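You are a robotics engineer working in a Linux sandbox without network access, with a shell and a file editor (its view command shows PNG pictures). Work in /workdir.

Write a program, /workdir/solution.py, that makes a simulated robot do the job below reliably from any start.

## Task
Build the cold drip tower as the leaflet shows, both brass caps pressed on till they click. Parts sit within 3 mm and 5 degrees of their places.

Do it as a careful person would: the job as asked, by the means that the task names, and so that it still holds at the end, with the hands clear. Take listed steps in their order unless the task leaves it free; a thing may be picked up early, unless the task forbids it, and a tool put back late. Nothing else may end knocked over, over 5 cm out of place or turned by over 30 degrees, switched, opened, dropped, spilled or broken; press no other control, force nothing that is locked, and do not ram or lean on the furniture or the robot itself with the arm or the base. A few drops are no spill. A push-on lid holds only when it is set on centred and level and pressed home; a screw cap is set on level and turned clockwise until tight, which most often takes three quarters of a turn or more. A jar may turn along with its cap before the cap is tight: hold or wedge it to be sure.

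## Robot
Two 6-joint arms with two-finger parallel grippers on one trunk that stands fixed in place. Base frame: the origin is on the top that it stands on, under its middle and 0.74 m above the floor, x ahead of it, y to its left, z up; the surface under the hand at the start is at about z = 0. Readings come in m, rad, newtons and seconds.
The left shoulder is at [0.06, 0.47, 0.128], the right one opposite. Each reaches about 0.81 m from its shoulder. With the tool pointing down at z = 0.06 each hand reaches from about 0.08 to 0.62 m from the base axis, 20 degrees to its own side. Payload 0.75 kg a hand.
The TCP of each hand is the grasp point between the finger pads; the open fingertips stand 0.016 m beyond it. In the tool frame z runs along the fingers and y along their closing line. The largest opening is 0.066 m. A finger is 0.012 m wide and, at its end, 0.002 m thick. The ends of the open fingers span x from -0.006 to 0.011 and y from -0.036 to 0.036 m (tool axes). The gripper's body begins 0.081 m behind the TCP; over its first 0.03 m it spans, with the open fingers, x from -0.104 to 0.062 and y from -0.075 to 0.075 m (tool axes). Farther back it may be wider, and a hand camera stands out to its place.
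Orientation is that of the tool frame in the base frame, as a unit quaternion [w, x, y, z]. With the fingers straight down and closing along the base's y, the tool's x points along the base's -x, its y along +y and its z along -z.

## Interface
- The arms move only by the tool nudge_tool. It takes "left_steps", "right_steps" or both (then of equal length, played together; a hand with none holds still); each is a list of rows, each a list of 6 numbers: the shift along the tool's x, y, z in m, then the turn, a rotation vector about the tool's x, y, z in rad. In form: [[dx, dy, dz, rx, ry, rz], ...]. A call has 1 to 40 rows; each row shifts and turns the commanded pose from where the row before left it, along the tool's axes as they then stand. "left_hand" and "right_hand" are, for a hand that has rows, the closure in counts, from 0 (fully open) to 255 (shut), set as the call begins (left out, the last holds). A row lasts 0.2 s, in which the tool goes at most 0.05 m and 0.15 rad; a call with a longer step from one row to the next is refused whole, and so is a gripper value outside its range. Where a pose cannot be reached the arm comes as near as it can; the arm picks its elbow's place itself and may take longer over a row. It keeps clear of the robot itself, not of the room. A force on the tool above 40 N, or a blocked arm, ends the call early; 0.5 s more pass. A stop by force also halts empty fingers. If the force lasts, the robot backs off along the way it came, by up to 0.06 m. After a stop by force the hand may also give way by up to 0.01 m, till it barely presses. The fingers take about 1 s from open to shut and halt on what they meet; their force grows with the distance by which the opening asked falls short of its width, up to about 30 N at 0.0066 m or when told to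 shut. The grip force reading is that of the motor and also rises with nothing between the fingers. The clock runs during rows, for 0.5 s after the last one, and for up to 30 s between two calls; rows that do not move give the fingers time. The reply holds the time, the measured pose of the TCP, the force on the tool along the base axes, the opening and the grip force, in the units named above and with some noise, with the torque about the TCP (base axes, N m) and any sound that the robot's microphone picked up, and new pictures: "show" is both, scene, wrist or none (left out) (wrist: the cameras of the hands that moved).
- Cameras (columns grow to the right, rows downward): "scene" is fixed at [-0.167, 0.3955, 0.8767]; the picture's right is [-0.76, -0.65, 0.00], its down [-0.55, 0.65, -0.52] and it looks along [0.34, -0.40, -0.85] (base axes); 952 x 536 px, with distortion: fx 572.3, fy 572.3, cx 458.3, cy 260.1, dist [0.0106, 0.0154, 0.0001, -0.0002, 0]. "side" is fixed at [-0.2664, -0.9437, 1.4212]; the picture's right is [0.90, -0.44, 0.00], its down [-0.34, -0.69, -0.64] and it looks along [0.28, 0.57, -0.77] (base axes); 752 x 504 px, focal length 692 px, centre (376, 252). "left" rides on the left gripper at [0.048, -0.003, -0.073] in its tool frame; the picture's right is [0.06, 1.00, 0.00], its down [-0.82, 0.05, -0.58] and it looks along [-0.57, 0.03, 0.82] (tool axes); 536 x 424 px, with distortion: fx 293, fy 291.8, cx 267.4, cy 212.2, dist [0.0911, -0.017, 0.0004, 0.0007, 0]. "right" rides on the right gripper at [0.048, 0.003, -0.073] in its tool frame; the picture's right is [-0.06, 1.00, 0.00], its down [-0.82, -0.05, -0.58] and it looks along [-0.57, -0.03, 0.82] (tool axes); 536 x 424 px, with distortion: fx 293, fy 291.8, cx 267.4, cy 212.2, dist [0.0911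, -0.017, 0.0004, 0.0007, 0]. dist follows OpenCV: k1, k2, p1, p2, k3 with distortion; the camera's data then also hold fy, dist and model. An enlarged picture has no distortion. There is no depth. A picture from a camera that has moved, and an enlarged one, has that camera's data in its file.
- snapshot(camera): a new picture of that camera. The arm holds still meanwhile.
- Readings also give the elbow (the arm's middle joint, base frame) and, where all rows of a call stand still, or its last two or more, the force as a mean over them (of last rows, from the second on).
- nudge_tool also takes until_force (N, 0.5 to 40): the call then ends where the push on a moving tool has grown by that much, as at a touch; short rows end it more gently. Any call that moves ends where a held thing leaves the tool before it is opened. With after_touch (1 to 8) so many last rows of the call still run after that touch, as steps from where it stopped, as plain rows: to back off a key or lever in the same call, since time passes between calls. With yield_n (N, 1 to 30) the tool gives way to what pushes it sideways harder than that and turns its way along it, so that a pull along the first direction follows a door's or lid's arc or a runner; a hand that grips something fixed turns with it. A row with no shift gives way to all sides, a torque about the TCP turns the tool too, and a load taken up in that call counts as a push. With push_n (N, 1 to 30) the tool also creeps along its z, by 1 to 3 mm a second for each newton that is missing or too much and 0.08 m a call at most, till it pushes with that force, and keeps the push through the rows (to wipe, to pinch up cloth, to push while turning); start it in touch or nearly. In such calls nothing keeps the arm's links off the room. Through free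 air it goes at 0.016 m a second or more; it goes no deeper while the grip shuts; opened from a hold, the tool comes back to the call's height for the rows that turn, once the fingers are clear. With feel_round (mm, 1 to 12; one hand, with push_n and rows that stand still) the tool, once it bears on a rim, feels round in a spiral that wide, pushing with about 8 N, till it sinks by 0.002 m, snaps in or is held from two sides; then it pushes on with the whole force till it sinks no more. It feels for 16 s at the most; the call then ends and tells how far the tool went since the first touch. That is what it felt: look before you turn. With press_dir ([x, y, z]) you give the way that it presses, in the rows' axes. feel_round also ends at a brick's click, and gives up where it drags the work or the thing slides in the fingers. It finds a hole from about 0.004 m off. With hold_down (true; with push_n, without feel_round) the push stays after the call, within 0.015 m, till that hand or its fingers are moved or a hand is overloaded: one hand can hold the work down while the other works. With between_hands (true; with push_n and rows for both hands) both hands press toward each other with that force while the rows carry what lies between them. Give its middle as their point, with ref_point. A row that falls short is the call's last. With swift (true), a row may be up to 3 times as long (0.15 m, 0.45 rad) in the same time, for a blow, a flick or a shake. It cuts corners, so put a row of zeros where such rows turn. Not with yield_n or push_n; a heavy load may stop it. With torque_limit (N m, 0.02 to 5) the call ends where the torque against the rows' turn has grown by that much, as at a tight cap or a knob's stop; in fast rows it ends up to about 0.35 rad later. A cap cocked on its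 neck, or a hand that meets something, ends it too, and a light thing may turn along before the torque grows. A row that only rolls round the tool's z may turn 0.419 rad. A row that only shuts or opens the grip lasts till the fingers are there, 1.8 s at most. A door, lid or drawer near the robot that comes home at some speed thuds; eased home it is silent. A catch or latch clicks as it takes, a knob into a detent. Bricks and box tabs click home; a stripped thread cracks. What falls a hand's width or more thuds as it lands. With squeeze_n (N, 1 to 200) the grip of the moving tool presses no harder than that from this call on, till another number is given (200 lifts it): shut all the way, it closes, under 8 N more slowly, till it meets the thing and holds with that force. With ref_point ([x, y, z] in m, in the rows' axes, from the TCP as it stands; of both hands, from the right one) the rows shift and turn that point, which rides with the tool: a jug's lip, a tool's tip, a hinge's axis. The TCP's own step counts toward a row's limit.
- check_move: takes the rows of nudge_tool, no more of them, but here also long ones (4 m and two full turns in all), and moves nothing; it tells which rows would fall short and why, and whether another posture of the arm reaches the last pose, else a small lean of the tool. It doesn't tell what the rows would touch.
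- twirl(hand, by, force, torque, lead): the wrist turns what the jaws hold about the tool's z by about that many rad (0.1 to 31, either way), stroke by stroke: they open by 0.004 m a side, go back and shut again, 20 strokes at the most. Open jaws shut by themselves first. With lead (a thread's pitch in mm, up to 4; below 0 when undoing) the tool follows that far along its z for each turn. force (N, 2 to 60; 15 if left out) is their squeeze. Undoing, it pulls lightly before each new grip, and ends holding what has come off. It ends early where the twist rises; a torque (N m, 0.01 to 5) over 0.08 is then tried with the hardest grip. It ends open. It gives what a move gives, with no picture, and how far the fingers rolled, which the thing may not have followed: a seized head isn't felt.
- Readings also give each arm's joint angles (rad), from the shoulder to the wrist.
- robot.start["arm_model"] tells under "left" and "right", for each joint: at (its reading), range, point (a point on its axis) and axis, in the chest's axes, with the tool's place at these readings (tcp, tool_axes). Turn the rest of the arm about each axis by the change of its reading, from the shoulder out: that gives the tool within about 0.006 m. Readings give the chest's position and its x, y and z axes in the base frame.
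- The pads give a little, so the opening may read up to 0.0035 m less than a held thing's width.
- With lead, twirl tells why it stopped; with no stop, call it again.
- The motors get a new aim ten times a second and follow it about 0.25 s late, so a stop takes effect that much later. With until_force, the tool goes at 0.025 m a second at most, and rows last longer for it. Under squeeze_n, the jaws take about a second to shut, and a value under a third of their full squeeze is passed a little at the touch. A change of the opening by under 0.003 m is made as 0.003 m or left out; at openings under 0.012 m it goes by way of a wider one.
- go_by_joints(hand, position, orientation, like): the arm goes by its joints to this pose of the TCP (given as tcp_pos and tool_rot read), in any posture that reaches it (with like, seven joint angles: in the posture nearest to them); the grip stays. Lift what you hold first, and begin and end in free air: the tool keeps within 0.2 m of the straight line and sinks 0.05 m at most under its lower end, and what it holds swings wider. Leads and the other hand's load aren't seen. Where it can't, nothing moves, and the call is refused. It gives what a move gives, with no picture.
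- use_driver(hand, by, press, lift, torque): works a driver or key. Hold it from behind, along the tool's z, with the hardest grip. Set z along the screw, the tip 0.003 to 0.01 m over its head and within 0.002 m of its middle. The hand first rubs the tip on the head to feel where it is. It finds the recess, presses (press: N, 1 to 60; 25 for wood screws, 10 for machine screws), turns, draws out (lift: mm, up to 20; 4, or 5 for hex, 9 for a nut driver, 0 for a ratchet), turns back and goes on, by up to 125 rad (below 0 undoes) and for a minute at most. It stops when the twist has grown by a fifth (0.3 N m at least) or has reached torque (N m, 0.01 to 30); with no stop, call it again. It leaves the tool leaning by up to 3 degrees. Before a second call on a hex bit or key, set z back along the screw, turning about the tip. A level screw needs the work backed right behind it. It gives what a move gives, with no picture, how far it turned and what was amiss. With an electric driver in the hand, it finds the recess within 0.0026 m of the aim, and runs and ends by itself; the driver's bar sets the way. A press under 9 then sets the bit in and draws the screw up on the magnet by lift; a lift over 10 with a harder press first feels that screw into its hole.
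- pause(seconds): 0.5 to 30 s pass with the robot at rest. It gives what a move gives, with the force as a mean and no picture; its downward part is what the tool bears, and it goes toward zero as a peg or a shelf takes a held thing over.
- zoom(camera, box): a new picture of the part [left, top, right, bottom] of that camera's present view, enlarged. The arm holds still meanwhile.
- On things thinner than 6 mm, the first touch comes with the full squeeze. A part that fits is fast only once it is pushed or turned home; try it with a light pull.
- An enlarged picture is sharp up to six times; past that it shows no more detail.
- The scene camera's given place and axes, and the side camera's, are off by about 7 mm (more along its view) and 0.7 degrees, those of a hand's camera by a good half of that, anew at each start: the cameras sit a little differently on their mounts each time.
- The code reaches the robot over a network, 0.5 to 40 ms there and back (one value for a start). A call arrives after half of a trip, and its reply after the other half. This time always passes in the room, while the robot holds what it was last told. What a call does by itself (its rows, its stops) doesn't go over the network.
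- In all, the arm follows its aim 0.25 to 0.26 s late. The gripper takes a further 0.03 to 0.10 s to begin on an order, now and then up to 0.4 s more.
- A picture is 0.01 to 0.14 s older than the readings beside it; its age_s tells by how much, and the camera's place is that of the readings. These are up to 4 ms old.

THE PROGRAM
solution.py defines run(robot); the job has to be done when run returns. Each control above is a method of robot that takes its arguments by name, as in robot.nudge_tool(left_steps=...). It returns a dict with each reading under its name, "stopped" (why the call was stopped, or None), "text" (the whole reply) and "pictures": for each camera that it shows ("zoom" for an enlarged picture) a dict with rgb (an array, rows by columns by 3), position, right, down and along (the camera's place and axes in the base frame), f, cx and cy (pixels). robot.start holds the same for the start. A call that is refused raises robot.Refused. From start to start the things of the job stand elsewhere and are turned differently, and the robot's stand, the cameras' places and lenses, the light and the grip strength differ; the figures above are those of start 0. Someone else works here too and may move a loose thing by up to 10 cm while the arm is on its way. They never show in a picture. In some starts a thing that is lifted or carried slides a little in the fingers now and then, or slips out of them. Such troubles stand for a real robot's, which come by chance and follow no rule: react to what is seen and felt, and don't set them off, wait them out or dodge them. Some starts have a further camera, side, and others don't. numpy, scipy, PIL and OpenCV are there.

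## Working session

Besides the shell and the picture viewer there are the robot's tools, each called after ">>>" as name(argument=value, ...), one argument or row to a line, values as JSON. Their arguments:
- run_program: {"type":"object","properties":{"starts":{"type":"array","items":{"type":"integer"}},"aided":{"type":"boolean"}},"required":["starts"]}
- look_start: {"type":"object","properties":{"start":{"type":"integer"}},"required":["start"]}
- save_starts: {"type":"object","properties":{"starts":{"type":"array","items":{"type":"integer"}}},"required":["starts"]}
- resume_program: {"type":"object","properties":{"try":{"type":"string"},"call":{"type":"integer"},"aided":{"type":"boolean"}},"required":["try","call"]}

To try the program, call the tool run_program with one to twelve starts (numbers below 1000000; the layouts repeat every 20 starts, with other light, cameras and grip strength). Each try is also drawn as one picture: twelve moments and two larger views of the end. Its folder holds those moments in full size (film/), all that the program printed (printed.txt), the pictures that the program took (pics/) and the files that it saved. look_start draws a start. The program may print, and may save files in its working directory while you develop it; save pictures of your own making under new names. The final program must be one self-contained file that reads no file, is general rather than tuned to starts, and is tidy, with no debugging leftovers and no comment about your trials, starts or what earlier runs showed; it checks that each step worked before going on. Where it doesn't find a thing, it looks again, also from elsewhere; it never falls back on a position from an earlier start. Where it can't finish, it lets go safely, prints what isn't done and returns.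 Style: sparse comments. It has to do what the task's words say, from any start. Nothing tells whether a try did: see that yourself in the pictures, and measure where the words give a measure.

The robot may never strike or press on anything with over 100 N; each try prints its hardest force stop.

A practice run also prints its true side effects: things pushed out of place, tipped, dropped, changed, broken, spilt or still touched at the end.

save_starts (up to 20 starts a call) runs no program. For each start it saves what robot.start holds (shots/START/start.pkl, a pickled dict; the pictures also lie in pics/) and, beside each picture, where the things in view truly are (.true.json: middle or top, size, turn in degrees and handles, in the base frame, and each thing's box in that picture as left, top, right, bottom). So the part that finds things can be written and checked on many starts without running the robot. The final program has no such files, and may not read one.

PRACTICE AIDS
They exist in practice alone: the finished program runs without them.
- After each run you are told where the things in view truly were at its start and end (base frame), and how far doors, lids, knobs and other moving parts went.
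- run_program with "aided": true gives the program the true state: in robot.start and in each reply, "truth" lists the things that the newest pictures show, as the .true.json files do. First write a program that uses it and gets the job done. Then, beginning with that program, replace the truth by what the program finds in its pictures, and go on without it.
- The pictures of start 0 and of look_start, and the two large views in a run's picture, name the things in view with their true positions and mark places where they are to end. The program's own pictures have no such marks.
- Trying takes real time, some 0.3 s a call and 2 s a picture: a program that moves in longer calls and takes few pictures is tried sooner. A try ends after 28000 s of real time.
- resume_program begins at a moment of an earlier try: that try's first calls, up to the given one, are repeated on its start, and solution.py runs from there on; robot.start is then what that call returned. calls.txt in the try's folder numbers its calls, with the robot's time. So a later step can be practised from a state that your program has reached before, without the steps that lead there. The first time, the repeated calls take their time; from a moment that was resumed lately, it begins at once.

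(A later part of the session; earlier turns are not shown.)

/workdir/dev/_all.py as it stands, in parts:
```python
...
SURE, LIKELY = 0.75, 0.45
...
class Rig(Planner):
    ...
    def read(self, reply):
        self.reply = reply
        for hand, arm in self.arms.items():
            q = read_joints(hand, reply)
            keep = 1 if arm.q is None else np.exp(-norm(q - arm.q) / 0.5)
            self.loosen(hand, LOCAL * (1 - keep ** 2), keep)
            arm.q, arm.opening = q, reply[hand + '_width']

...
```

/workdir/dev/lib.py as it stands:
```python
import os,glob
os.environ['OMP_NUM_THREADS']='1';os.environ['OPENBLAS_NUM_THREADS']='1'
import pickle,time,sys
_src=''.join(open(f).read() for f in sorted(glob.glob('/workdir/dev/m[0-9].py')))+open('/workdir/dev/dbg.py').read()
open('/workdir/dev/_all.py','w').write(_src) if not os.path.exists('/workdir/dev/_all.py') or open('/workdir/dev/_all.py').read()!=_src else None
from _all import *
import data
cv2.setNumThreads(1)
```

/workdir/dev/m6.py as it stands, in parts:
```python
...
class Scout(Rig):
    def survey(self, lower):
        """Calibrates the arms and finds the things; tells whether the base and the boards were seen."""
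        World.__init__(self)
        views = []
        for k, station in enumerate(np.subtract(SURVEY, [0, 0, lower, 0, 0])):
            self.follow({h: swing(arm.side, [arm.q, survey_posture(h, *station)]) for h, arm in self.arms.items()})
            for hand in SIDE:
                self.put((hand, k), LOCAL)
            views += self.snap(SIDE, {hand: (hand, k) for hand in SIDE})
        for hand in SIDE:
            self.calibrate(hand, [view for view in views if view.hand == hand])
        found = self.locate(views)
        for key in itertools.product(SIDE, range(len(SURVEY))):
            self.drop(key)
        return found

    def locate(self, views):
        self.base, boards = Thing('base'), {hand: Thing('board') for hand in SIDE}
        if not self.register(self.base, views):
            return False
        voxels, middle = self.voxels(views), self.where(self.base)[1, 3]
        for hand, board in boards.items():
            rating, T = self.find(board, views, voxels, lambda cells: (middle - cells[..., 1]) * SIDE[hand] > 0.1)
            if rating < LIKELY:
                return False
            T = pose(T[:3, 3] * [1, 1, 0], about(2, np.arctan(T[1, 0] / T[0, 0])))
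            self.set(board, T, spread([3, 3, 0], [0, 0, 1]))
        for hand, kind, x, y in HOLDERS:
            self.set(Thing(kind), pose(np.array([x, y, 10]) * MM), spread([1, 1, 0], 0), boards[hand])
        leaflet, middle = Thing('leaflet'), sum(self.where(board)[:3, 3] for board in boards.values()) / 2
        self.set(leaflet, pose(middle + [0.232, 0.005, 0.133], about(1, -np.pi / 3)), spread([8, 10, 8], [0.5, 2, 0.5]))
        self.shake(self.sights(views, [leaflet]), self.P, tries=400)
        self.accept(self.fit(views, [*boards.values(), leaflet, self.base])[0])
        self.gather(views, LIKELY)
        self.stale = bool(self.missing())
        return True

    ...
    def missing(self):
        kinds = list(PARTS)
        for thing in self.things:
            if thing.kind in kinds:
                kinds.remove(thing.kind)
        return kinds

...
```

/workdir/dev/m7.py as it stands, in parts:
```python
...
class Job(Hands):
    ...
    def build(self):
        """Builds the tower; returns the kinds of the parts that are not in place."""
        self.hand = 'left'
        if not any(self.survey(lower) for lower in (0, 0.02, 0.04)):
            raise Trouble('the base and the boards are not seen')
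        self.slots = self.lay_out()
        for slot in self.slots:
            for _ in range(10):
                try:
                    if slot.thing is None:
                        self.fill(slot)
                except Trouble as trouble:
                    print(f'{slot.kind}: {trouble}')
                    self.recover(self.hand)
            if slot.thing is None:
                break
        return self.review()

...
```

```bash
cd /workdir/dev; python3 - <<'E'
def sub(f,a,b,n=1):
    s=open(f).read(); assert s.count(a)>=1,(f,a); open(f,'w').write(s.replace(a,b) if n==0 else s.replace(a,b,n))
sub('m6.py','''            if rating < LIKELY:
''','''            if rating < LIKELY / 2:
''')
sub('m6.py','''        self.stale = bool(self.missing())
        return True''','''        self.stale = bool(self.missing())
        return len(self.missing()) < 3''')
sub('m6.py','tells whether the base and the boards were seen','tells whether that went well')
sub('m7.py',"'the base and the boards are not seen'","'the base and the parts are not seen'")
E
(timeout 560 python3 t44.py 32 20 26 21 36 > /tmp/a.txt 2>&1 &  timeout 560 python3 t44.py 22 23 24 25 27 28 > /tmp/b.txt 2>&1; wait); cat /tmp/a.txt /tmp/b.txt | cut -c1-600
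```

```text
32 caraL0.3 whitL0.3 darkL0.3 darkL0.3 deckR0.2 chamL0.9 plunL0.5 blacL0.5 paleR0.5 paleR0.3 deckL0.5 capR0.5 capL0.3 glasR0.7 needR0.7 blueR0.5 [] 1540 20
20 caraL0.5 whitL0.5 darkL0.3 darkL0.7 deckR0.3 chamL0.5 plunR0.7 blacL0.5 paleR0.3 paleR0.5 deckL0.5 >[224,60,]0 deckR0.0 capR0.5 capR0.7 glasR0.3 needR0.5 blueR0.5 [] 1643 27
26 caraL0.5 whitR0.5 darkL0.5 darkL0.5 deckR-0.2 chamL0.5 plunR0.7 blacL0.5 paleR0.3 paleR0.2 deckL0.3 >[300,52,]0 deckR0.3 capR0.3 capR1.0 glasR0.3 needR0.5 blueR0.5 [] 1572 35
21 caraL0.3 whitL0.5 darkL0.5 darkL0.5 deckL0.5 chamL0.3 plunL0.5 blacL0.3 paleR0.5 paleR0.3 deckR0.2 capR0.5 capL1.6 >[138,202,]90 capL1.0 glasR0.5 needR0.5 blueR0.5 [] 1538 35
36 caraL0.3 whitR0.5 darkL0.5 darkL0.5 deckR0.2 chamL0.5 plunL0.5 blacL0.5 paleR0.3 paleR0.3 deckL0.3 >[281,43,]0 deckR0.3 capR0.5 capL0.5 glasL0.9 needR0.5 blueR0.5 [] 1516 29
22 caraL0.3 whitR0.5 darkL0.5 darkL0.5 deckL0.3 chamL0.9 plunL0.5 blacL0.5 paleR0.5 paleR0.2 deckR0.5 capR0.5 capL1.4 glasR0.3 needR0.5 blueR0.5 [] 1533 18
23 caraL0.3 whitR0.5 darkL0.5 darkL0.3 deckR0.5 chamL0.9 plunL0.5 blacL0.5 paleR0.2 paleR0.3 deckL0.5 capL0.5 capR0.5 glasR0.5 needR0.7 blueR0.5 [] 1484 20
24 caraL0.3 whitL0.5 darkL0.2 darkL0.2 deckR0.5 chamL0.9 plunL0.3 blacL0.2 paleR0.5 paleR0.3 deckL0.3 capL0.5 capR0.5 glasR0.5 needR0.7 blueR0.5 [] 1470 19
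25 caraL0.3 whitR0.5 darkL0.5 darkL0.2 deckR0.3 chamL0.9 plunL0.5 blacL0.5 paleR0.5 paleR0.2 deckL0.5 capL0.5 capR0.5 glasR0.5 needR0.5 blueR0.5 [] 1482 19
27 caraL0.2 whitL0.2 darkL0.5 darkL0.3 deckR0.7 chamL0.3 plunL0.5 blacL0.5 paleR0.3 paleR0.3 deckL0.5 capL0.5 capR0.5 glasR0.5 needR0.5 blueR0.5 [] 1403 26
28 caraL0.3 whitL0.3 darkL0.3 darkL0.3 deckR0.5 chamL0.9 plunL0.3 blacL0.5 paleR0.5 paleR0.3 deckL0.3 capR0.5 capL0.3 glasR0.5 needR0.7 blueR0.5 [] 1441 20
```

```bash
cd /workdir; ls; ls dev; wc -l dev/m*.py dev/hooks.py dev/build.py; cat dev/build.py; grep -n "log(\|f1(\|dbg\|open(" dev/m*.py
```

```text
dev
pics
runs
shots
solution.py
start0
v
_all.py
bak1
build.py
colours.pkl
data.py
dbg.py
e1.py
e2.py
e3.py
e4.py
e5.py
e5b.py
e6.py
hooks.py
kin.py
lib.py
live.py
m1.py
m2.py
m3.py
m4.py
m5.py
m6.py
m7.py
old_m6.txt
plot.py
t1.py
t10.py
t11.py
t12.py
t13.py
t14.py
t15.py
t16.py
t17.py
t18.py
t19.py
t2.py
t20.py
t21.py
t22.py
t23.py
t24.py
t25.py
t26.py
t27.py
t28.py
t29.py
t3.py
t30.py
t31.py
t32.py
t33.py
t34.py
t35.py
t36.py
t4.py
t40.py
t41.py
t42.py
t43.py
t44.py
t45.py
t46.py
t47.py
t48.py
t49.py
t5.py
t50.py
t51.py
t52.py
t6.py
t7.py
t8.py
t9.py
vis0.py
  147 dev/m1.py
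  526 dev/m2.py
  164 dev/m3.py
  201 dev/m4.py
  195 dev/m5.py
  176 dev/m6.py
  356 dev/m7.py
   82 dev/hooks.py
   10 dev/build.py
 1857 total
import sys,glob
o=dict(RESUME=None,LAST=99,KEEP=True); o.update({a.split('=')[0]:eval(a.split('=',1)[1]) for a in sys.argv[1:]})
src=''.join(open(f).read() for f in sorted(glob.glob('/workdir/dev/m[0-9].py')))
open('/workdir/dev/live.py','w').write(src+''.join(f'\n{k}={v!r}' for k,v in o.items())+open('/workdir/dev/hooks.py').read())
open('/workdir/solution.py','w').write('''import os,sys
os.environ['OMP_NUM_THREADS']=os.environ['OPENBLAS_NUM_THREADS']='1'
def run(robot):
    import shutil; shutil.copy('/workdir/dev/live.py','live.py'); sys.path.insert(0,os.getcwd())
    import live; live.run(robot)
''')
dev/m2.py:232:            self.tint = (np.log(small / white + 0.06) @ mix.T).astype(np.float32)
```

```bash
cd /workdir/dev; cat m1.py m2.py
```

```text
"""Builds the cold drip tower with two arms, guided by the hand cameras."""
import contextlib
import functools
import itertools
import operator
import re

import cv2
import numpy as np
from scipy.sparse.csgraph import dijkstra
from scipy.spatial.transform import Rotation

MM = 1e-3
UP = np.array([0.0, 0.0, 1.0])
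norm = np.linalg.norm
first = operator.itemgetter(0)


# Poses

def rot(v):
    return Rotation.from_rotvec(v).as_matrix()


def rotvec(R):
    return Rotation.from_matrix(R).as_rotvec()


def about(axis, angle):
    """Rotations about a coordinate axis, for an array of angles."""
    i, j = (axis + 1) % 3, (axis + 2) % 3
    R = np.zeros(np.shape(angle) + (3, 3))
    R[..., axis, axis] = 1
    R[..., i, i] = R[..., j, j] = np.cos(angle)
    R[..., j, i] = np.sin(angle)
    R[..., i, j] = -np.sin(angle)
    return R


def pose(p=(0, 0, 0), R=np.eye(3)):
    T = np.zeros(max(np.shape(p)[:-1], np.shape(R)[:-2], key=len) + (4, 4))
    T[..., :3, :3], T[..., :3, 3], T[..., 3, 3] = R, p, 1
    return T


def inv(T):
    R = np.swapaxes(T[..., :3, :3], -1, -2)
    return pose(-(R @ T[..., :3, 3:])[..., 0], R)


def apply(T, X):
    if np.ndim(X) == 1:
        return T[..., :3, :3] @ X + T[..., :3, 3]
    return X @ np.swapaxes(T[..., :3, :3], -1, -2) + T[..., None, :3, 3]


def twist(v):
    v = np.asarray(v, float)
    return pose(v[..., :3], rot(v[..., 3:]))


def untwist(T):
    return np.concatenate([T[..., :3, 3], rotvec(T[..., :3, :3])], -1)


def adjoint(T):
    (x, y, z), R, A = T[:3, 3], T[:3, :3], np.zeros((6, 6))
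    A[:3, :3] = A[3:, 3:] = R
    A[:3, 3:] = np.array([[0, -z, y], [z, 0, -x], [-y, x, 0]]) @ R
    return A


def shifted(T, d):
    return pose(T[..., :3, 3] + d, T[..., :3, :3])


def grid(*axes):
    return np.stack(np.meshgrid(*axes, indexing='ij'), -1).reshape(-1, len(axes))


def pointing(p, heading, tilt):
    """Tool pose with the fingers down, leaning towards the heading by tilt."""
    return pose(p, about(2, heading) @ about(1, np.pi - np.asarray(tilt)))


# Arm kinematics; side is -1 for the left arm and 1 for the right

SIDE = {'left': -1, 'right': 1}
UPPER, FORE, HAND = np.array([0.0596, 0, 0.3]), 0.3, 0.1997
AXES = (2, 1, 1, 2, 1, 2)


def shoulder(side):
    return np.array([0.06, -0.47 * side, 0.128])


def flange(side):
    return pose([0, 0, HAND], rot([0, -0.0008, 0.0008 * side]))


def links(side, q):
    """Frames of the six joints and of the tool."""
    offsets = (shoulder(side), (0, 0, 0), UPPER, (0, 0, FORE), (0, 0, 0), (0, 0, 0))
    T, frames = np.eye(4), []
    for j, (axis, offset) in enumerate(zip(AXES, offsets)):
        T = T @ pose(offset, about(axis, q[..., j] * (side if axis == 2 else 1)))
        frames.append(T)
    return frames + [T @ flange(side)]


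def forward(side, q):
    return links(side, q)[-1]


def inverse(side, T):
    """Joint angles for tool poses; NaN where they are out of reach."""
    T = T @ inv(flange(side))
    w = T[..., :3, 3] - shoulder(side)
    heading, a = np.arctan2(w[..., 1], w[..., 0]), norm(UPPER)
    c = ((w * w).sum(-1) - a * a - FORE ** 2) / (2 * a * FORE)
    bend, crook = np.arccos(np.where(abs(c) <= 1, c, np.nan)), np.arctan2(UPPER[0], UPPER[2])
    lift = np.arctan2(norm(w[..., :2], axis=-1), w[..., 2]) - np.arctan2(FORE * np.sin(bend), a + FORE * c) - crook
    M = np.swapaxes(about(2, heading) @ about(1, lift + bend + crook), -1, -2) @ T[..., :3, :3]
    return np.stack([side * heading, lift, bend + crook, side * np.arctan2(M[..., 1, 2], M[..., 0, 2]),
                     np.arccos(np.clip(M[..., 2, 2], -1, 1)), side * np.arctan2(M[..., 2, 1], -M[..., 2, 0])], -1)


def jacobian(side, q):
    """Shift and turn of the tool, in base axes, for each joint."""
    frames = links(side, q)
    axes = np.array([F[:3, a] * (side if a == 2 else 1) for F, a in zip(frames, AXES)])
    levers = frames[-1][:3, 3] - np.array([F[:3, 3] for F in frames[:6]])
    return np.vstack([np.cross(axes, levers).T, axes.T])


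def gap(A, B):
    """Shift and turn from pose A to pose B, in base axes."""
    return np.r_[B[:3, 3] - A[:3, 3], rotvec(B[:3, :3] @ A[:3, :3].T)]


def read_joints(hand, reply):
    """Joint angles that best agree with the rounded readings."""
    q = np.delete(np.array(reply[hand + '_joint angles']), 2)
    T = pose(reply[hand + '_tcp_pos'], Rotation.from_quat(np.roll(reply[hand + '_tool_rot'], -1)).as_matrix())
    w = np.repeat([12.0, 1.0], 3)
    J = jacobian(SIDE[hand], q) * w[:, None]
    return q + np.linalg.solve(J.T @ J + np.eye(6), J.T @ (gap(forward(SIDE[hand], q), T) * w))


# Shapes, given in mm from the middle of the underside

class Shape:
    """Turned and boxy solids with the edges that a camera sees of them."""

    def __init__(self, clear=False):
        self.clear = clear
        self.rings, self.walls, self.lines, self.rods, self.slabs = [], [], [], [], []
        self.radius = self.height = 0

    def turned(self, profile, x=0, bore=0, floor=0, socket=0):
        profile, x, bore, floor = np.array(profile) * MM, x * MM, bore * MM, floor * MM
        self.rings += [(x, r, z) for r, z in profile]
        for (r0, z0), (r1, z1) in zip(profile, profile[1:]):
            if z1 > z0:
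                self.rods.append((x, min(r0, r1), z0, z1, 1))
            if z1 > z0 + 3 * MM:
                self.walls.append((x, r0, z0, r1, z1))
        top = profile[-1, 1]
        self.rings += [(x, socket * MM, 0)] * bool(socket)
        if bore:
            self.rings += [(x, bore, top), (x, bore, 0)][:1 + (floor == 0)]
            self.rods.append((x, bore, floor, top, -1))
        self.radius, self.height = max(self.radius, abs(x) + profile[:, 0].max()), max(self.height, top)
        return self

    def slab(self, hx, hy, z0, z1, holes=()):
        hx, hy, z0, z1 = np.array([hx, hy, z0, z1]) * MM
        self.slabs.append((np.array([-hx, -hy, z0]), np.array([hx, hy, z1])))
        corners = [(hx, hy), (-hx, hy), (-hx, -hy), (hx, -hy)]
        for a, b in zip(corners, corners[1:] + corners[:1]):
            edges = [(a + (z0,), b + (z0,)), (a + (z1,), b + (z1,)), (a + (z0,), a + (z1,))]
            self.lines += [e for e in edges if e not in self.lines]
        for x, r in np.array(holes).reshape(-1, 2) * MM:
            self.rings += [(x, r, z0), (x, r, z1)]
            self.rods.append((x, r, z0, z1, -1))
        self.radius, self.height = max(self.radius, np.hypot(hx, hy)), max(self.height, z1)
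        return self

    @property
    def middle(self):
        return UP * self.height / 2

    @property
    def bulk(self):
        return np.hypot(self.radius, self.height / 2)

    @property
    def flip(self):
        return pose() if self.slabs else pose(2 * self.middle, about(0, np.pi))

    def skin(self):
        """Points along the edges and walls, and up the axis."""
        points = [self.outline(np.array(eye), 6 * MM)[0] for eye in ([9, 0, 0], [0, 9, 0])]
        return np.concatenate(points + [np.linspace([0, 0, 0], self.middle, 5)])

    def outline(self, eye, step):
        """Points on the edges as seen from eye, their directions and the number of their edge."""
        segments = list(self.lines)
        for x, r0, z0, r1, z1 in self.walls:
            d, r = np.hypot(eye[0] - x, eye[1]), r0 + (r1 - r0) * (eye[2] - z0) / (z1 - z0)
            if abs(r) < 0.97 * d:
                for a in np.arctan2(eye[1], eye[0] - x) + np.array([1, -1]) * np.arccos(r / d):
                    c, s = np.cos(a), np.sin(a)
                    segments.append(((x + r0 * c, r0 * s, z0), (x + r1 * c, r1 * s, z1)))
        rings, segments = np.reshape(self.rings, (-1, 3)), np.reshape(segments, (-1, 2, 3))
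        spans = segments[:, 1] - segments[:, 0]
        counts = np.r_[np.maximum(2 * np.pi * rings[:, 1] // step, 6), norm(spans, axis=1) // step + 1].astype(int)
        edge = np.repeat(np.arange(len(counts)), counts)
        t = (np.arange(len(edge)) - (np.cumsum(counts) - counts)[edge] + 0.5) / counts[edge]
        curved = edge < len(rings)
        (x, r, z), a, k = rings[edge[curved]].T, 2 * np.pi * t[curved], edge[~curved] - len(rings)
        points = np.r_[np.c_[x + r * np.cos(a), r * np.sin(a), z], segments[k, 0] + t[~curved, None] * spans[k]]
        return points, np.r_[np.c_[-np.sin(a), np.cos(a), 0 * a], spans[k] / norm(spans[k], axis=1)[:, None]], edge

    def hides(self, eye, X):
        ray = np.where(abs(X - eye) < 1e-9, 1e-9, X - eye)
        inside, skin = np.zeros(len(X)), 0.15 * MM
        for low, high in self.slabs:
            a, b = (low + skin - eye) / ray, (high - skin - eye) / ray
            inside += np.maximum(0, np.maximum(a, b).min(1).clip(0, 1) - np.minimum(a, b).max(1).clip(0, 1))
        if self.rods:
            x, r, z0, z1, sign = np.array(self.rods).T[..., None]
            flat = ray[:, 0] ** 2 + ray[:, 1] ** 2
            mid = -(ray[:, 0] * (eye[0] - x) + ray[:, 1] * eye[1]) / flat
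            half = np.sqrt(np.maximum(0, mid ** 2 - ((eye[0] - x) ** 2 + eye[1] ** 2 - (r - sign * skin) ** 2) / flat))
            a, b = (z0 + sign * skin - eye[2]) / ray[:, 2], (z1 - sign * skin - eye[2]) / ray[:, 2]
            enter, leave = np.maximum(np.minimum(a, b), mid - half), np.minimum(np.maximum(a, b), mid + half)
            inside += (sign * np.maximum(0, leave.clip(0, 1) - enter.clip(0, 1))).sum(0)
        return inside * norm(ray, axis=1) > 0.4 * MM

    def distance(self, X):
        """Distance of points from the solid, with its holes filled."""
        d = np.full(X.shape[:-1], 1.0)
        for low, high in self.slabs:
            out = np.maximum(low - X, X - high)
            d = np.minimum(d, norm(np.maximum(out, 0), axis=-1) + np.minimum(out.max(-1), 0))
        for x, r, z0, z1, sign in self.rods:
            if sign > 0:
                a, b = np.hypot(X[..., 0] - x, X[..., 1]) - r, np.maximum(z0 - X[..., 2], X[..., 2] - z1)
                d = np.minimum(d, np.hypot(np.maximum(a, 0), np.maximum(b, 0)) + np.minimum(np.maximum(a, b), 0))
        return d


def pin(z, length):
    return [(4, z), (4, z + length - 1.8), (2.2, z + length)]


def lid(radius, plug, hole):
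    return Shape().turned([(plug, 0), (plug, 6), (radius, 6), (radius, 12.5), (radius - 1.5, 14)], bore=hole)


SHAPES = {
    'base': Shape().slab(100, 50, 0, 14).slab(100, 50, 14, 20, [(0, 28.75)])
                   .turned(pin(20, 13), 72).turned(pin(20, 13), -72),
    'deck': Shape().slab(88, 28, 0, 10, [(0, 19.8), (72, 4.8), (-72, 4.8)]),
    'dark post': Shape().turned([(11, 0), (11, 84)] + pin(84, 23), socket=4.6),
    'pale post': Shape().turned([(11, 0), (11, 70)] + pin(70, 23), socket=4.6),
    'white lid': lid(23, 18, 7),
    'black lid': lid(24, 20.5, 5.5),
    'blue lid': lid(29, 25, 8),
    'cap': Shape().turned([(10, 0), (10, 16), (5, 22)], socket=4.6),
    'plunger': Shape().turned([(20.5, 0), (20.5, 3)] + pin(3, 51)),
    'needle': Shape().turned([(3.5, 0), (3.5, 8), (12, 8), (12, 12), (3, 12), (3, 68), (6.5, 68), (6.5, 80.2), (4.7, 82)]),
    'carafe': Shape(True).turned([(28, 0), (28, 42), (22, 53), (22, 60)], bore=19.5, floor=3),
    'chamber': Shape().turned([(18, 0), (18, 12), (24, 12), (24, 54)]),
    'glass': Shape(True).turned([(18, 0), (18, 12), (21, 12), (29, 22), (29, 60)], bore=26.5, floor=22),
    'board': Shape().slab(134, 125, 0, 10),
    'ring': Shape().turned([(12, 0), (12, 10)]),
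    'peg': Shape().turned(pin(0, 12)),
    'leaflet': Shape().slab(148.5, 210, 0, 1),
}
OPEN = 66 * MM
BODY = np.array([(x, y, -98, 23) for x in (-12, 12) for y in (-56, -28, 0, 28, 56)]
                + [(-82, 0, -104, 29), (-50, 0, -112, 23), (42, 0, -92, 24), (0, 0, -135, 40), (0, 0, -170, 40)]) * MM


def finger(opening, sign, back):
    """Corners of a finger's cross sections, at these distances behind its tip."""
    back = np.array(back)[:, None, None]
    corners = np.array([[8.5, 1.9, 16], [8.5, 0, 16], [-1.4, 0, 16], [-1.4, 1.9, 16]]) * MM + [0, opening / 2, 0]
    flare = np.array([[0.2, 0.44, 0], [0.2, 0.1, 0], [-0.37, 0.1, 0], [-0.37, 0.44, 0]])
    return (corners + np.minimum(back, 0.065) * flare - back * UP) * [1, sign, 1]


def arm_balls(frames):
    """Middles and radii of balls that cover an arm and the body of its hand."""
    shoulder_at, elbow, wrist = [frames[j][..., None, :3, 3] for j in (1, 2, 4)]
    t = np.linspace(0, 1, 7)[:, None]
    middles = [apply(frames[-1], BODY[:, :3]), wrist + t * (elbow - wrist), elbow + t[1:3] * (shoulder_at - elbow)]
    return np.concatenate(middles, -2), np.r_[BODY[:, 3], np.full(9, 0.042)]


def finger_edges(opening):
    shape = Shape()
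    for sign in (1, -1):
        tip, near, far = finger(opening, sign, [0, 2 * MM, 48 * MM])
        shape.lines += [(near[0], far[0]), (near[2], far[2]), (tip[1], tip[2])]
    shape.radius = 0.1
    return shape


def mount(side):
    axes = np.c_[[-0.06 * side, 1, 0.001], [-0.817, -0.049 * side, -0.575], [-0.574, -0.035 * side, 0.818]]
    return pose([0.048, 0.003 * side, -0.073], Rotation.from_matrix(axes).as_matrix())


# Pictures

OPPONENT = np.array([[0.33, 0.34, 0.33], [1.5, -1.5, 0], [0.5, 0.5, -1]], np.float32)
DIRECTIONS = 8
# Brightness, redness and blueness against the table top: mean and spread
TINTS = {
    'table': ([0.05, -0.005, -0.02], [0.3, 0.013, 0.04]), 'board': ([-0.21, 0.055, -0.02], [0.3, 0.017, 0.055]),
    'base': ([-0.55, 0.23, 0.03], [0.35, 0.04, 0.08]), 'deck': ([-0.7, 0.24, 0.01], [0.3, 0.035, 0.07]),
    'dark post': ([-1.28, 0.12, -0.03], [0.3, 0.05, 0.11]), 'pale post': ([-0.85, 0.035, -0.19], [0.35, 0.03, 0.11]),
    'white lid': ([0.35, 0.01, 0.16], [0.17, 0.015, 0.03]), 'black lid': ([-0.75, 0.02, 0.33], [0.35, 0.02, 0.06]),
    'blue lid': ([-0.37, -0.12, 0.56], [0.5, 0.08, 0.13]), 'plunger': ([-0.1, 0.03, 0.23], [0.55, 0.02, 0.07]),
    'cap': ([-1.05, -0.13, -0.72], [0.45, 0.1, 0.25]), 'needle': ([-1.0, -0.12, -0.7], [0.55, 0.09, 0.27]),
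    'carafe': ([-0.33, 0.01, 0.1], [0.18, 0.024, 0.055]), 'chamber': ([-0.74, 0.09, -0.24], [0.2, 0.03, 0.12]),
    'glass': ([-0.31, -0.09, 0.19], [0.23, 0.045, 0.08]),
}


class View:
    """A hand camera's picture, with the stance of both arms when it was taken."""

    def __init__(self, hand, picture, stance):
        self.hand, self.stance = hand, stance
        self.f, self.centre = picture['f'], np.array([picture['cx'], picture['cy']])
        self.rgb = np.ascontiguousarray(picture['rgb'])
        self.size = np.array(self.rgb.shape[1::-1])
        whole = np.ones(self.rgb.shape[:2], np.uint8)
        if 'dist' in picture:
            K, square = [np.array([[self.f, 0, picture['cx']], [0, fy, picture['cy']], [0, 0, 1]])
                         for fy in (picture['fy'], self.f)]
            maps = cv2.initUndistortRectifyMap(K, np.array(picture['dist'], float), None, square,
                                               tuple(self.size), cv2.CV_32FC1)
            self.rgb, whole = cv2.remap(self.rgb, *maps, cv2.INTER_CUBIC), cv2.remap(whole, *maps, cv2.INTER_NEAREST)
        self.whole = cv2.erode(whole, np.ones((9, 9), np.uint8), borderType=cv2.BORDER_CONSTANT, borderValue=0) > 0
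< truncated lines 351-382 >
...       mean, sd = np.float32(TINTS[name])
            density[name] = (1 + ((self.tint - mean) ** 2) @ sd ** -2 / 6) ** -4.5
        return density[kind] / (sum(density.values()) + 0.01)

    def peaks(self, u, n, reach):
        """Offsets and strengths of the three clearest edges across each outline point."""
        s, t = np.arange(-reach - 0.5, reach + 0.6, 0.5), n[:, ::-1] * [1, -1]
        line = u[:, None] + s[:, None] * n[:, None]
        g = sum(cv2.remap(self.slope, (line + k * t[:, None]).astype(np.float32), None, cv2.INTER_LINEAR) / 96
                for k in (-1.5, 0, 1.5))
        across, along = [norm(g[..., :3] * d[:, None, :1] + g[..., 3:] * d[:, None, 1:], axis=-1) for d in (n, t)]
        a, b, c = across[:, :-2], across[:, 1:-1], across[:, 2:]
        peak = (b > a) & (b >= c)
        offset = s[1:-1] + peak * 0.25 * (a - c) / np.minimum(a - 2 * b + c, -1e-6)
        strength = peak * np.maximum(b - 1.5 * along[:, 1:-1], 0) / self.light[self.index(u)][:, None]
        best = np.argsort(-strength, axis=1)[:, :3]
        return np.take_along_axis(offset, best, 1), np.take_along_axis(strength, best, 1)

    def edge_maps(self):
        """How much an edge of each direction stands out near each pixel: roughly and closely."""
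        if self.evidence is None:
            g = self.slope.astype(np.float32)
            xx, xy, yy = [cv2.GaussianBlur((a * b).sum(-1), (0, 0), 0.8) / (32.0 * self.light) ** 2
                          for a, b in ((g[..., :3], g[..., :3]), (g[..., :3], g[..., 3:]), (g[..., 3:], g[..., 3:]))]
            rough, close, half = [], [], tuple((self.size + 1) // 2)
            for angle in np.arange(DIRECTIONS) * 2 * np.pi / DIRECTIONS:
                lean = (xx - yy) / 2 * np.float32(np.cos(angle)) + xy * np.float32(np.sin(angle))
                e = np.maximum(np.sqrt(abs((xx + yy) / 2 + lean)) - np.sqrt(abs((xx + yy) / 2 - lean)), 0)
                e = self.whole * e / (e + 0.03)
                small = cv2.resize(e, half, interpolation=cv2.INTER_AREA)
                wide = cv2.GaussianBlur(cv2.dilate(small, np.ones((3, 3), np.uint8)), (0, 0), 1.2)
                rough.append(wide - cv2.blur(wide, (15, 15)))
                close.append(e - cv2.resize(cv2.blur(small, (9, 9)), tuple(self.size)))
            self.evidence = [(127 * np.array(m)).astype(np.int8) for m in (rough, close)]
        return self.evidence


class Sight:
    """The outline of a thing as one view should show it."""

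    def __init__(self, view, camera, thing, scene, spacing=5):
        self.view, self.thing, self.camera, self.pose = view, thing, camera, scene[thing]
        shape, seen = thing.shape, inv(camera) @ self.pose
        eye, middle = inv(seen)[:3, 3], apply(seen, shape.middle)
        self.range = norm(middle)
        X, D, edge = shape.outline(eye, spacing * max(self.range, 0.06) / view.f)
        Xc = apply(seen, X)
        pixel = view.index(view.project(Xc))
        keep = view.depth[pixel] * (4 * MM) > Xc[:, 2] + 12 * MM
        if thing.parent == view.hand:
            between = abs(apply(thing.origin, X)[:, 1]) < view.stance[view.hand].opening / 2 + MM
            keep |= view.whole[pixel] & between
        keep &= Xc[:, 2] > 0.02
        for other, T in scene.items():
            if keep.any() and (other is thing or not other.shape.clear) and other.kind != 'fingers':
                c = apply(inv(camera) @ T, other.shape.middle)
                t = np.clip(c @ middle / self.range ** 2, 0, 1)
                if norm(c - t * middle) < other.shape.bulk + shape.bulk:
                    back = inv(T)
                    keep[keep] = ~other.shape.hides(apply(back, camera[:3, 3]), apply(back @ self.pose, X[keep]))
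        self.X, self.edge, Xc = X[keep], edge[keep], Xc[keep]
        self.u = view.project(Xc)
        t = view.project(Xc + 1e-4 * D[keep] @ seen[:3, :3].T) - self.u
        self.n = t[:, ::-1] * [-1, 1] / (norm(t, axis=1, keepdims=True) + 1e-12)
        g = np.c_[self.n, -(self.n * Xc[:, :2]).sum(1) / Xc[:, 2]] / Xc[:, 2:] * view.f @ seen[:3, :3]
        self.J = np.c_[g, np.cross(self.X, g)]
        self.A, self.support = np.eye(6), 0

    def measure(self, reach):
        self.offsets, strength = self.view.peaks(self.u, self.n, reach)
        self.weights = strength ** 2 / (strength ** 2 + 0.025 ** 2)

    def pull(self, moved, blur):
        """Normal equations for the thing's twist. Each edge may be off as a whole."""
        error = self.offsets - (self.J @ moved)[:, None]
        p = self.weights * np.exp(-0.5 * (error / blur) ** 2)
        self.support = p.max(1).mean()
        p = p / (p.sum(1, keepdims=True) + 0.15) / (0.3 + 0.5 * blur ** 2)
        A = np.c_[self.J, (p * error).sum(1) / (p.sum(1) + 1e-9)]
        weighted, edges = A * p.sum(1)[:, None], self.edge == np.unique(self.edge)[:, None]
        sums, bias = edges @ weighted, 0.25 ** 2 + (0.15 * MM * self.view.f / self.range) ** 2
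        N = A.T @ weighted - sums.T @ (sums / (edges @ p.sum(1) + 1 / bias)[:, None])
        return N[:6, :6], N[:6, 6]

    def rate(self, moves, level, count):
        """Mean edge evidence along the outline, for each of these twists of the thing."""
        k = np.linspace(0, len(self.X) - 1, min(count, len(self.X))).astype(int)
        direction = np.round(np.arctan2(*self.n[k].T[::-1]) * DIRECTIONS / np.pi).astype(int) % DIRECTIONS
        rows, columns = self.view.index(self.moved(moves, self.X[k]), 2 - level)
        return self.view.edge_maps()[level][direction, rows, columns].mean(1) / 127

    def moved(self, moves, X):
        M = inv(self.camera) @ self.pose @ twist(moves)
        return self.view.project(apply(M.astype(np.float32), X.astype(np.float32)))


def search(sights, P, rng, tries=200, rounds=4, rate=Sight.rate):
    """The change of the unknowns, within P, that lays the outlines on the pictures best, and its rating."""
    if not sights:
        return np.zeros(len(P)), 0
    weights = np.sqrt([len(s.X) for s in sights])
    weights, count = weights / weights.sum(), int(np.clip(300 / len(sights), 30, 120))
    G = np.vstack([np.linalg.qr(s.J, 'r') @ s.A * np.sqrt(w / len(s.X)) for w, s in zip(weights, sights)])
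    values, vectors = np.linalg.eigh(G @ P @ G.T)
    pixels = np.sqrt(np.maximum(values[-9:], 1e-3))
    basis = P @ G.T @ vectors[:, -9:] / pixels
    z = rng.normal(size=(2 * tries, len(pixels))) * rng.uniform(0.3, 1.3, (2 * tries, 1))
    z[0] = 0
    for k in range(rounds):
        rating = weights @ [rate(s, z @ (s.A @ basis).T, int(k >= rounds / 2), count) for s in sights]
        order = np.argsort(0.002 * (z ** 2).sum(1) - rating)
        top = z[order[:max(24 >> k, 4)]]
        z = top[np.arange(tries) % len(top)]
        stride = 0.4 * (1 + pixels[-1] * 0.7 ** k) ** rng.uniform(size=(tries, 1))
        z[len(top):] += (rng.normal(size=z.shape) / np.hypot(2, pixels / stride))[len(top):]
    return basis @ top[0], rating[order[0]]


# What is known of the arms and the things, as one Gaussian

class Thing:
    """Its pose is a small twist away from origin, on its parent: a thing, a hand's name or None."""

    def __init__(self, kind, shape=None):
        self.kind, self.shape = kind, shape or SHAPES[kind]
        self.parent, self.origin = None, np.eye(4)


class Stance:
    def __init__(self, q, opening, key):
        self.q, self.opening, self.key = q, opening, key


def spread(shift, turn):
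    return np.diag(np.r_[np.broadcast_to(shift, 3) * MM, np.radians(np.broadcast_to(turn, 3))] ** 2)


LOCAL = spread(0.4, 0.07)
STAGES = (5, 2.2), (3, 1.2), (2, 0.8)


class Belief:
    def __init__(self):
        self.span, self.things = {}, []
        self.x, self.prior, self.P = np.zeros(0), np.zeros(0), np.zeros((0, 0))
        self.rng = np.random.default_rng(0)
        for hand in SIDE:
            sd = np.tile(np.repeat([0.7 * MM, 0.0012], 3), (6, 1))
            sd[0] = np.repeat([4 * MM, 0.007], 3)
            sd[range(6), np.add(AXES, 3)] = [0.01, 0.01, 0.01, 0.04, 0.04, 0.04]
            self.put((hand, 'links'), np.diag(np.r_[sd.ravel(), 0.008, 0.008, 0.008] ** 2))
            self.put((hand, 'mount'), spread([3, 3, 5], 0.3))
            self.put(hand, LOCAL)

    def put(self, key, cov):
        """Adds a group of unknowns, or begins anew with it."""
        if key not in self.span:
            self.span[key] = np.arange(len(cov)) + len(self.x)
            self.x, self.prior, self.P = [np.pad(a, (0, len(cov))) for a in (self.x, self.prior, self.P)]
        i = self.span[key]
        self.x[i] = self.prior[i] = self.P[i] = self.P[:, i] = 0
        self.P[np.ix_(i, i)] = cov

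    def drop(self, key):
        keep = np.ones(len(self.x), bool)
        keep[self.span.pop(key)] = False
        self.x, self.prior, self.P = self.x[keep], self.prior[keep], self.P[np.ix_(keep, keep)]
        self.span = {k: np.cumsum(keep)[i] - 1 for k, i in self.span.items()}

    def loosen(self, key, cov, keep=1.0):
        i = self.span[key]
        self.x[i] *= keep
        self.prior[i] *= keep
        self.P[i] *= keep
        self.P[:, i] *= keep
        self.P[np.ix_(i, i)] += cov

    def set(self, thing, origin, cov, parent=None):
        thing.origin, thing.parent = origin, parent
        self.put(thing, cov)
        if thing not in self.things:
            self.things.append(thing)

    def forget(self, thing):
        self.things.remove(thing)
        self.drop(thing)

    def corrected(self, key, T, W):
        T, W = T @ twist(self.x[self.span[key]]), W.copy()
        W[:, self.span[key]] = adjoint(T)
        return T, W

    def chain(self, hand, q):
        """True frames of the joints and the tool at these readings, and the loads that bend the links."""
        side, x = SIDE[hand], self.x[self.span[hand, 'links']]
        ideal, errors = links(side, q), twist(x[:36].reshape(6, 6))
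        T, frames, loads = np.eye(4), [], []
        for j, axis in enumerate(AXES):
            step = inv(ideal[j - 1]) @ ideal[j] if j else ideal[0]
            frames.append(T @ pose(step[..., :3, 3]) @ errors[j])
            T = frames[j] @ pose(R=step[..., :3, :3])
            if j in (2, 3, 4):
                lever, hinge = ideal[5 if j > 2 else 2][..., :3, 2], ideal[j][..., :3, axis]
                loads.append(lever[..., 0] * hinge[..., 1] - lever[..., 1] * hinge[..., 0])
                T = T @ pose(R=about(axis, x[34 + j] * loads[-1]))
        return frames + [T @ flange(side)], loads

    def tool(self, hand, q):
        return self.chain(hand, q)[0][-1] @ twist(self.x[self.span[hand]])

    def solve(self, hand, T):
        """The readings at which the tool truly has these poses."""
        side, x = SIDE[hand], self.x[self.span[hand, 'links']]
        offsets = x[:36].reshape(6, 6)[range(6), np.add(AXES, 3)] * np.where(np.equal(AXES, 2), side, 1)
        q = inverse(side, T) - offsets
        for _ in range(3):
            q = inverse(side, forward(side, q + offsets) @ inv(self.tool(hand, q)) @ T) - offsets
        return q

    def posed(self, hand, stance):
        """True pose of the tool, and how it moves with each unknown."""
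        (frames, loads), i = self.chain(hand, stance.q), self.span[hand, 'links']
        W = np.zeros((6, len(self.x)))
        W[:, i[:36]] = np.hstack([adjoint(T) for T in frames[:6]])
        W[:, i[36:]] = W[:, i[[6 * j + 3 + AXES[j] for j in (2, 3, 4)]]] * loads
        return self.corrected(stance.key, frames[-1], W)

    def frames(self, view):
        """Poses of the view's camera and of all things at its time, each with its derivatives."""
        found = {hand: self.posed(hand, s) for hand, s in view.stance.items()}
        found[None] = np.eye(4), np.zeros((6, len(self.x)))
        for thing in sorted(self.things, key=lambda t: isinstance(t.parent, Thing)):
            T, W = found[thing.parent]
            found[thing] = self.corrected(thing, T @ thing.origin, W)
        T, W = found[view.hand]
        return self.corrected((view.hand, 'mount'), T @ mount(SIDE[view.hand]), W), found

    def where(self, thing):
        """Pose of a thing in the base frame, or in the tool's if it is held."""
        T = thing.origin @ twist(self.x[self.span[thing]])
        return self.where(thing.parent) @ T if isinstance(thing.parent, Thing) else T

    def cover(self, view):
        camera, solids = self.frames(view)[0][0], []
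        ball = apply(pose(R=about(2, np.arange(8) * np.pi / 4)), np.array([1.0, 0, 0]))
        for hand, stance in view.stance.items():
            frames = [inv(camera) @ T for T in self.chain(hand, stance.q)[0]]
            for sign in (1, -1):
                cuts = apply(frames[-1], finger(stance.opening, sign, np.linspace(0, 0.1, 11)))
                solids += list(np.concatenate([cuts[:-1], cuts[1:]], 1))
            if hand != view.hand:
                solids += [middle + 1.15 * radius * ball for middle, radius in zip(*arm_balls(frames))]
        view.blank(solids)

    def sights(self, views, things, spacing=5, least=12):
        result = []
        for view in views:
            (camera, W), found = self.frames(view)
            scene = {thing: found[thing][0] for thing in self.things}
            for thing in things:
                c = apply(inv(camera) @ scene[thing], thing.shape.middle)
                margin = view.size / 2 + view.f * thing.shape.bulk / max(c[2] - thing.shape.bulk, 0.01)
                if norm(c) < 0.65 and (abs(view.project(c) - view.size / 2) < margin).all():
                    sight = Sight(view, camera, thing, scene, spacing)
                    sight.A = adjoint(inv(sight.pose)) @ (found[thing][1] - W)
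                    result += [sight] * (len(sight.X) >= least)
        return result

    def shake(self, sights, P, **effort):
        move, rating = search(sights, P, self.rng, **effort)
        self.x = self.x + move
        return rating

    def fit(self, views, things, stages=STAGES):
        """Fits everything to the edges in these views; returns the covariance and the sights."""
        P, sights = self.P, []
        for reach, blur in stages:
            sights, start = self.sights(views, things), self.x
            for sight in sights:
                sight.measure(reach)
            for _ in range(3 * bool(sights)):
                pulls = [s.pull(s.A @ (self.x - start), blur) for s in sights]
                trust = np.clip([(s.support - 0.15) / 0.15 for s in sights], 0, 1)
                A = np.vstack([s.A for s in sights])
                H = A.T @ np.vstack([w * N @ s.A for w, s, (N, _) in zip(trust, sights, pulls)])
                g = A.T @ np.concatenate([w * b for w, (_, b) in zip(trust, pulls)])
                P = np.linalg.solve(np.eye(len(g)) + self.P @ H, self.P)
                self.x = self.prior + P @ (g + H @ (self.x - self.prior))
        return (P + P.T) / 2, sights

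    def accept(self, P):
        self.prior, self.P = self.x.copy(), P
```

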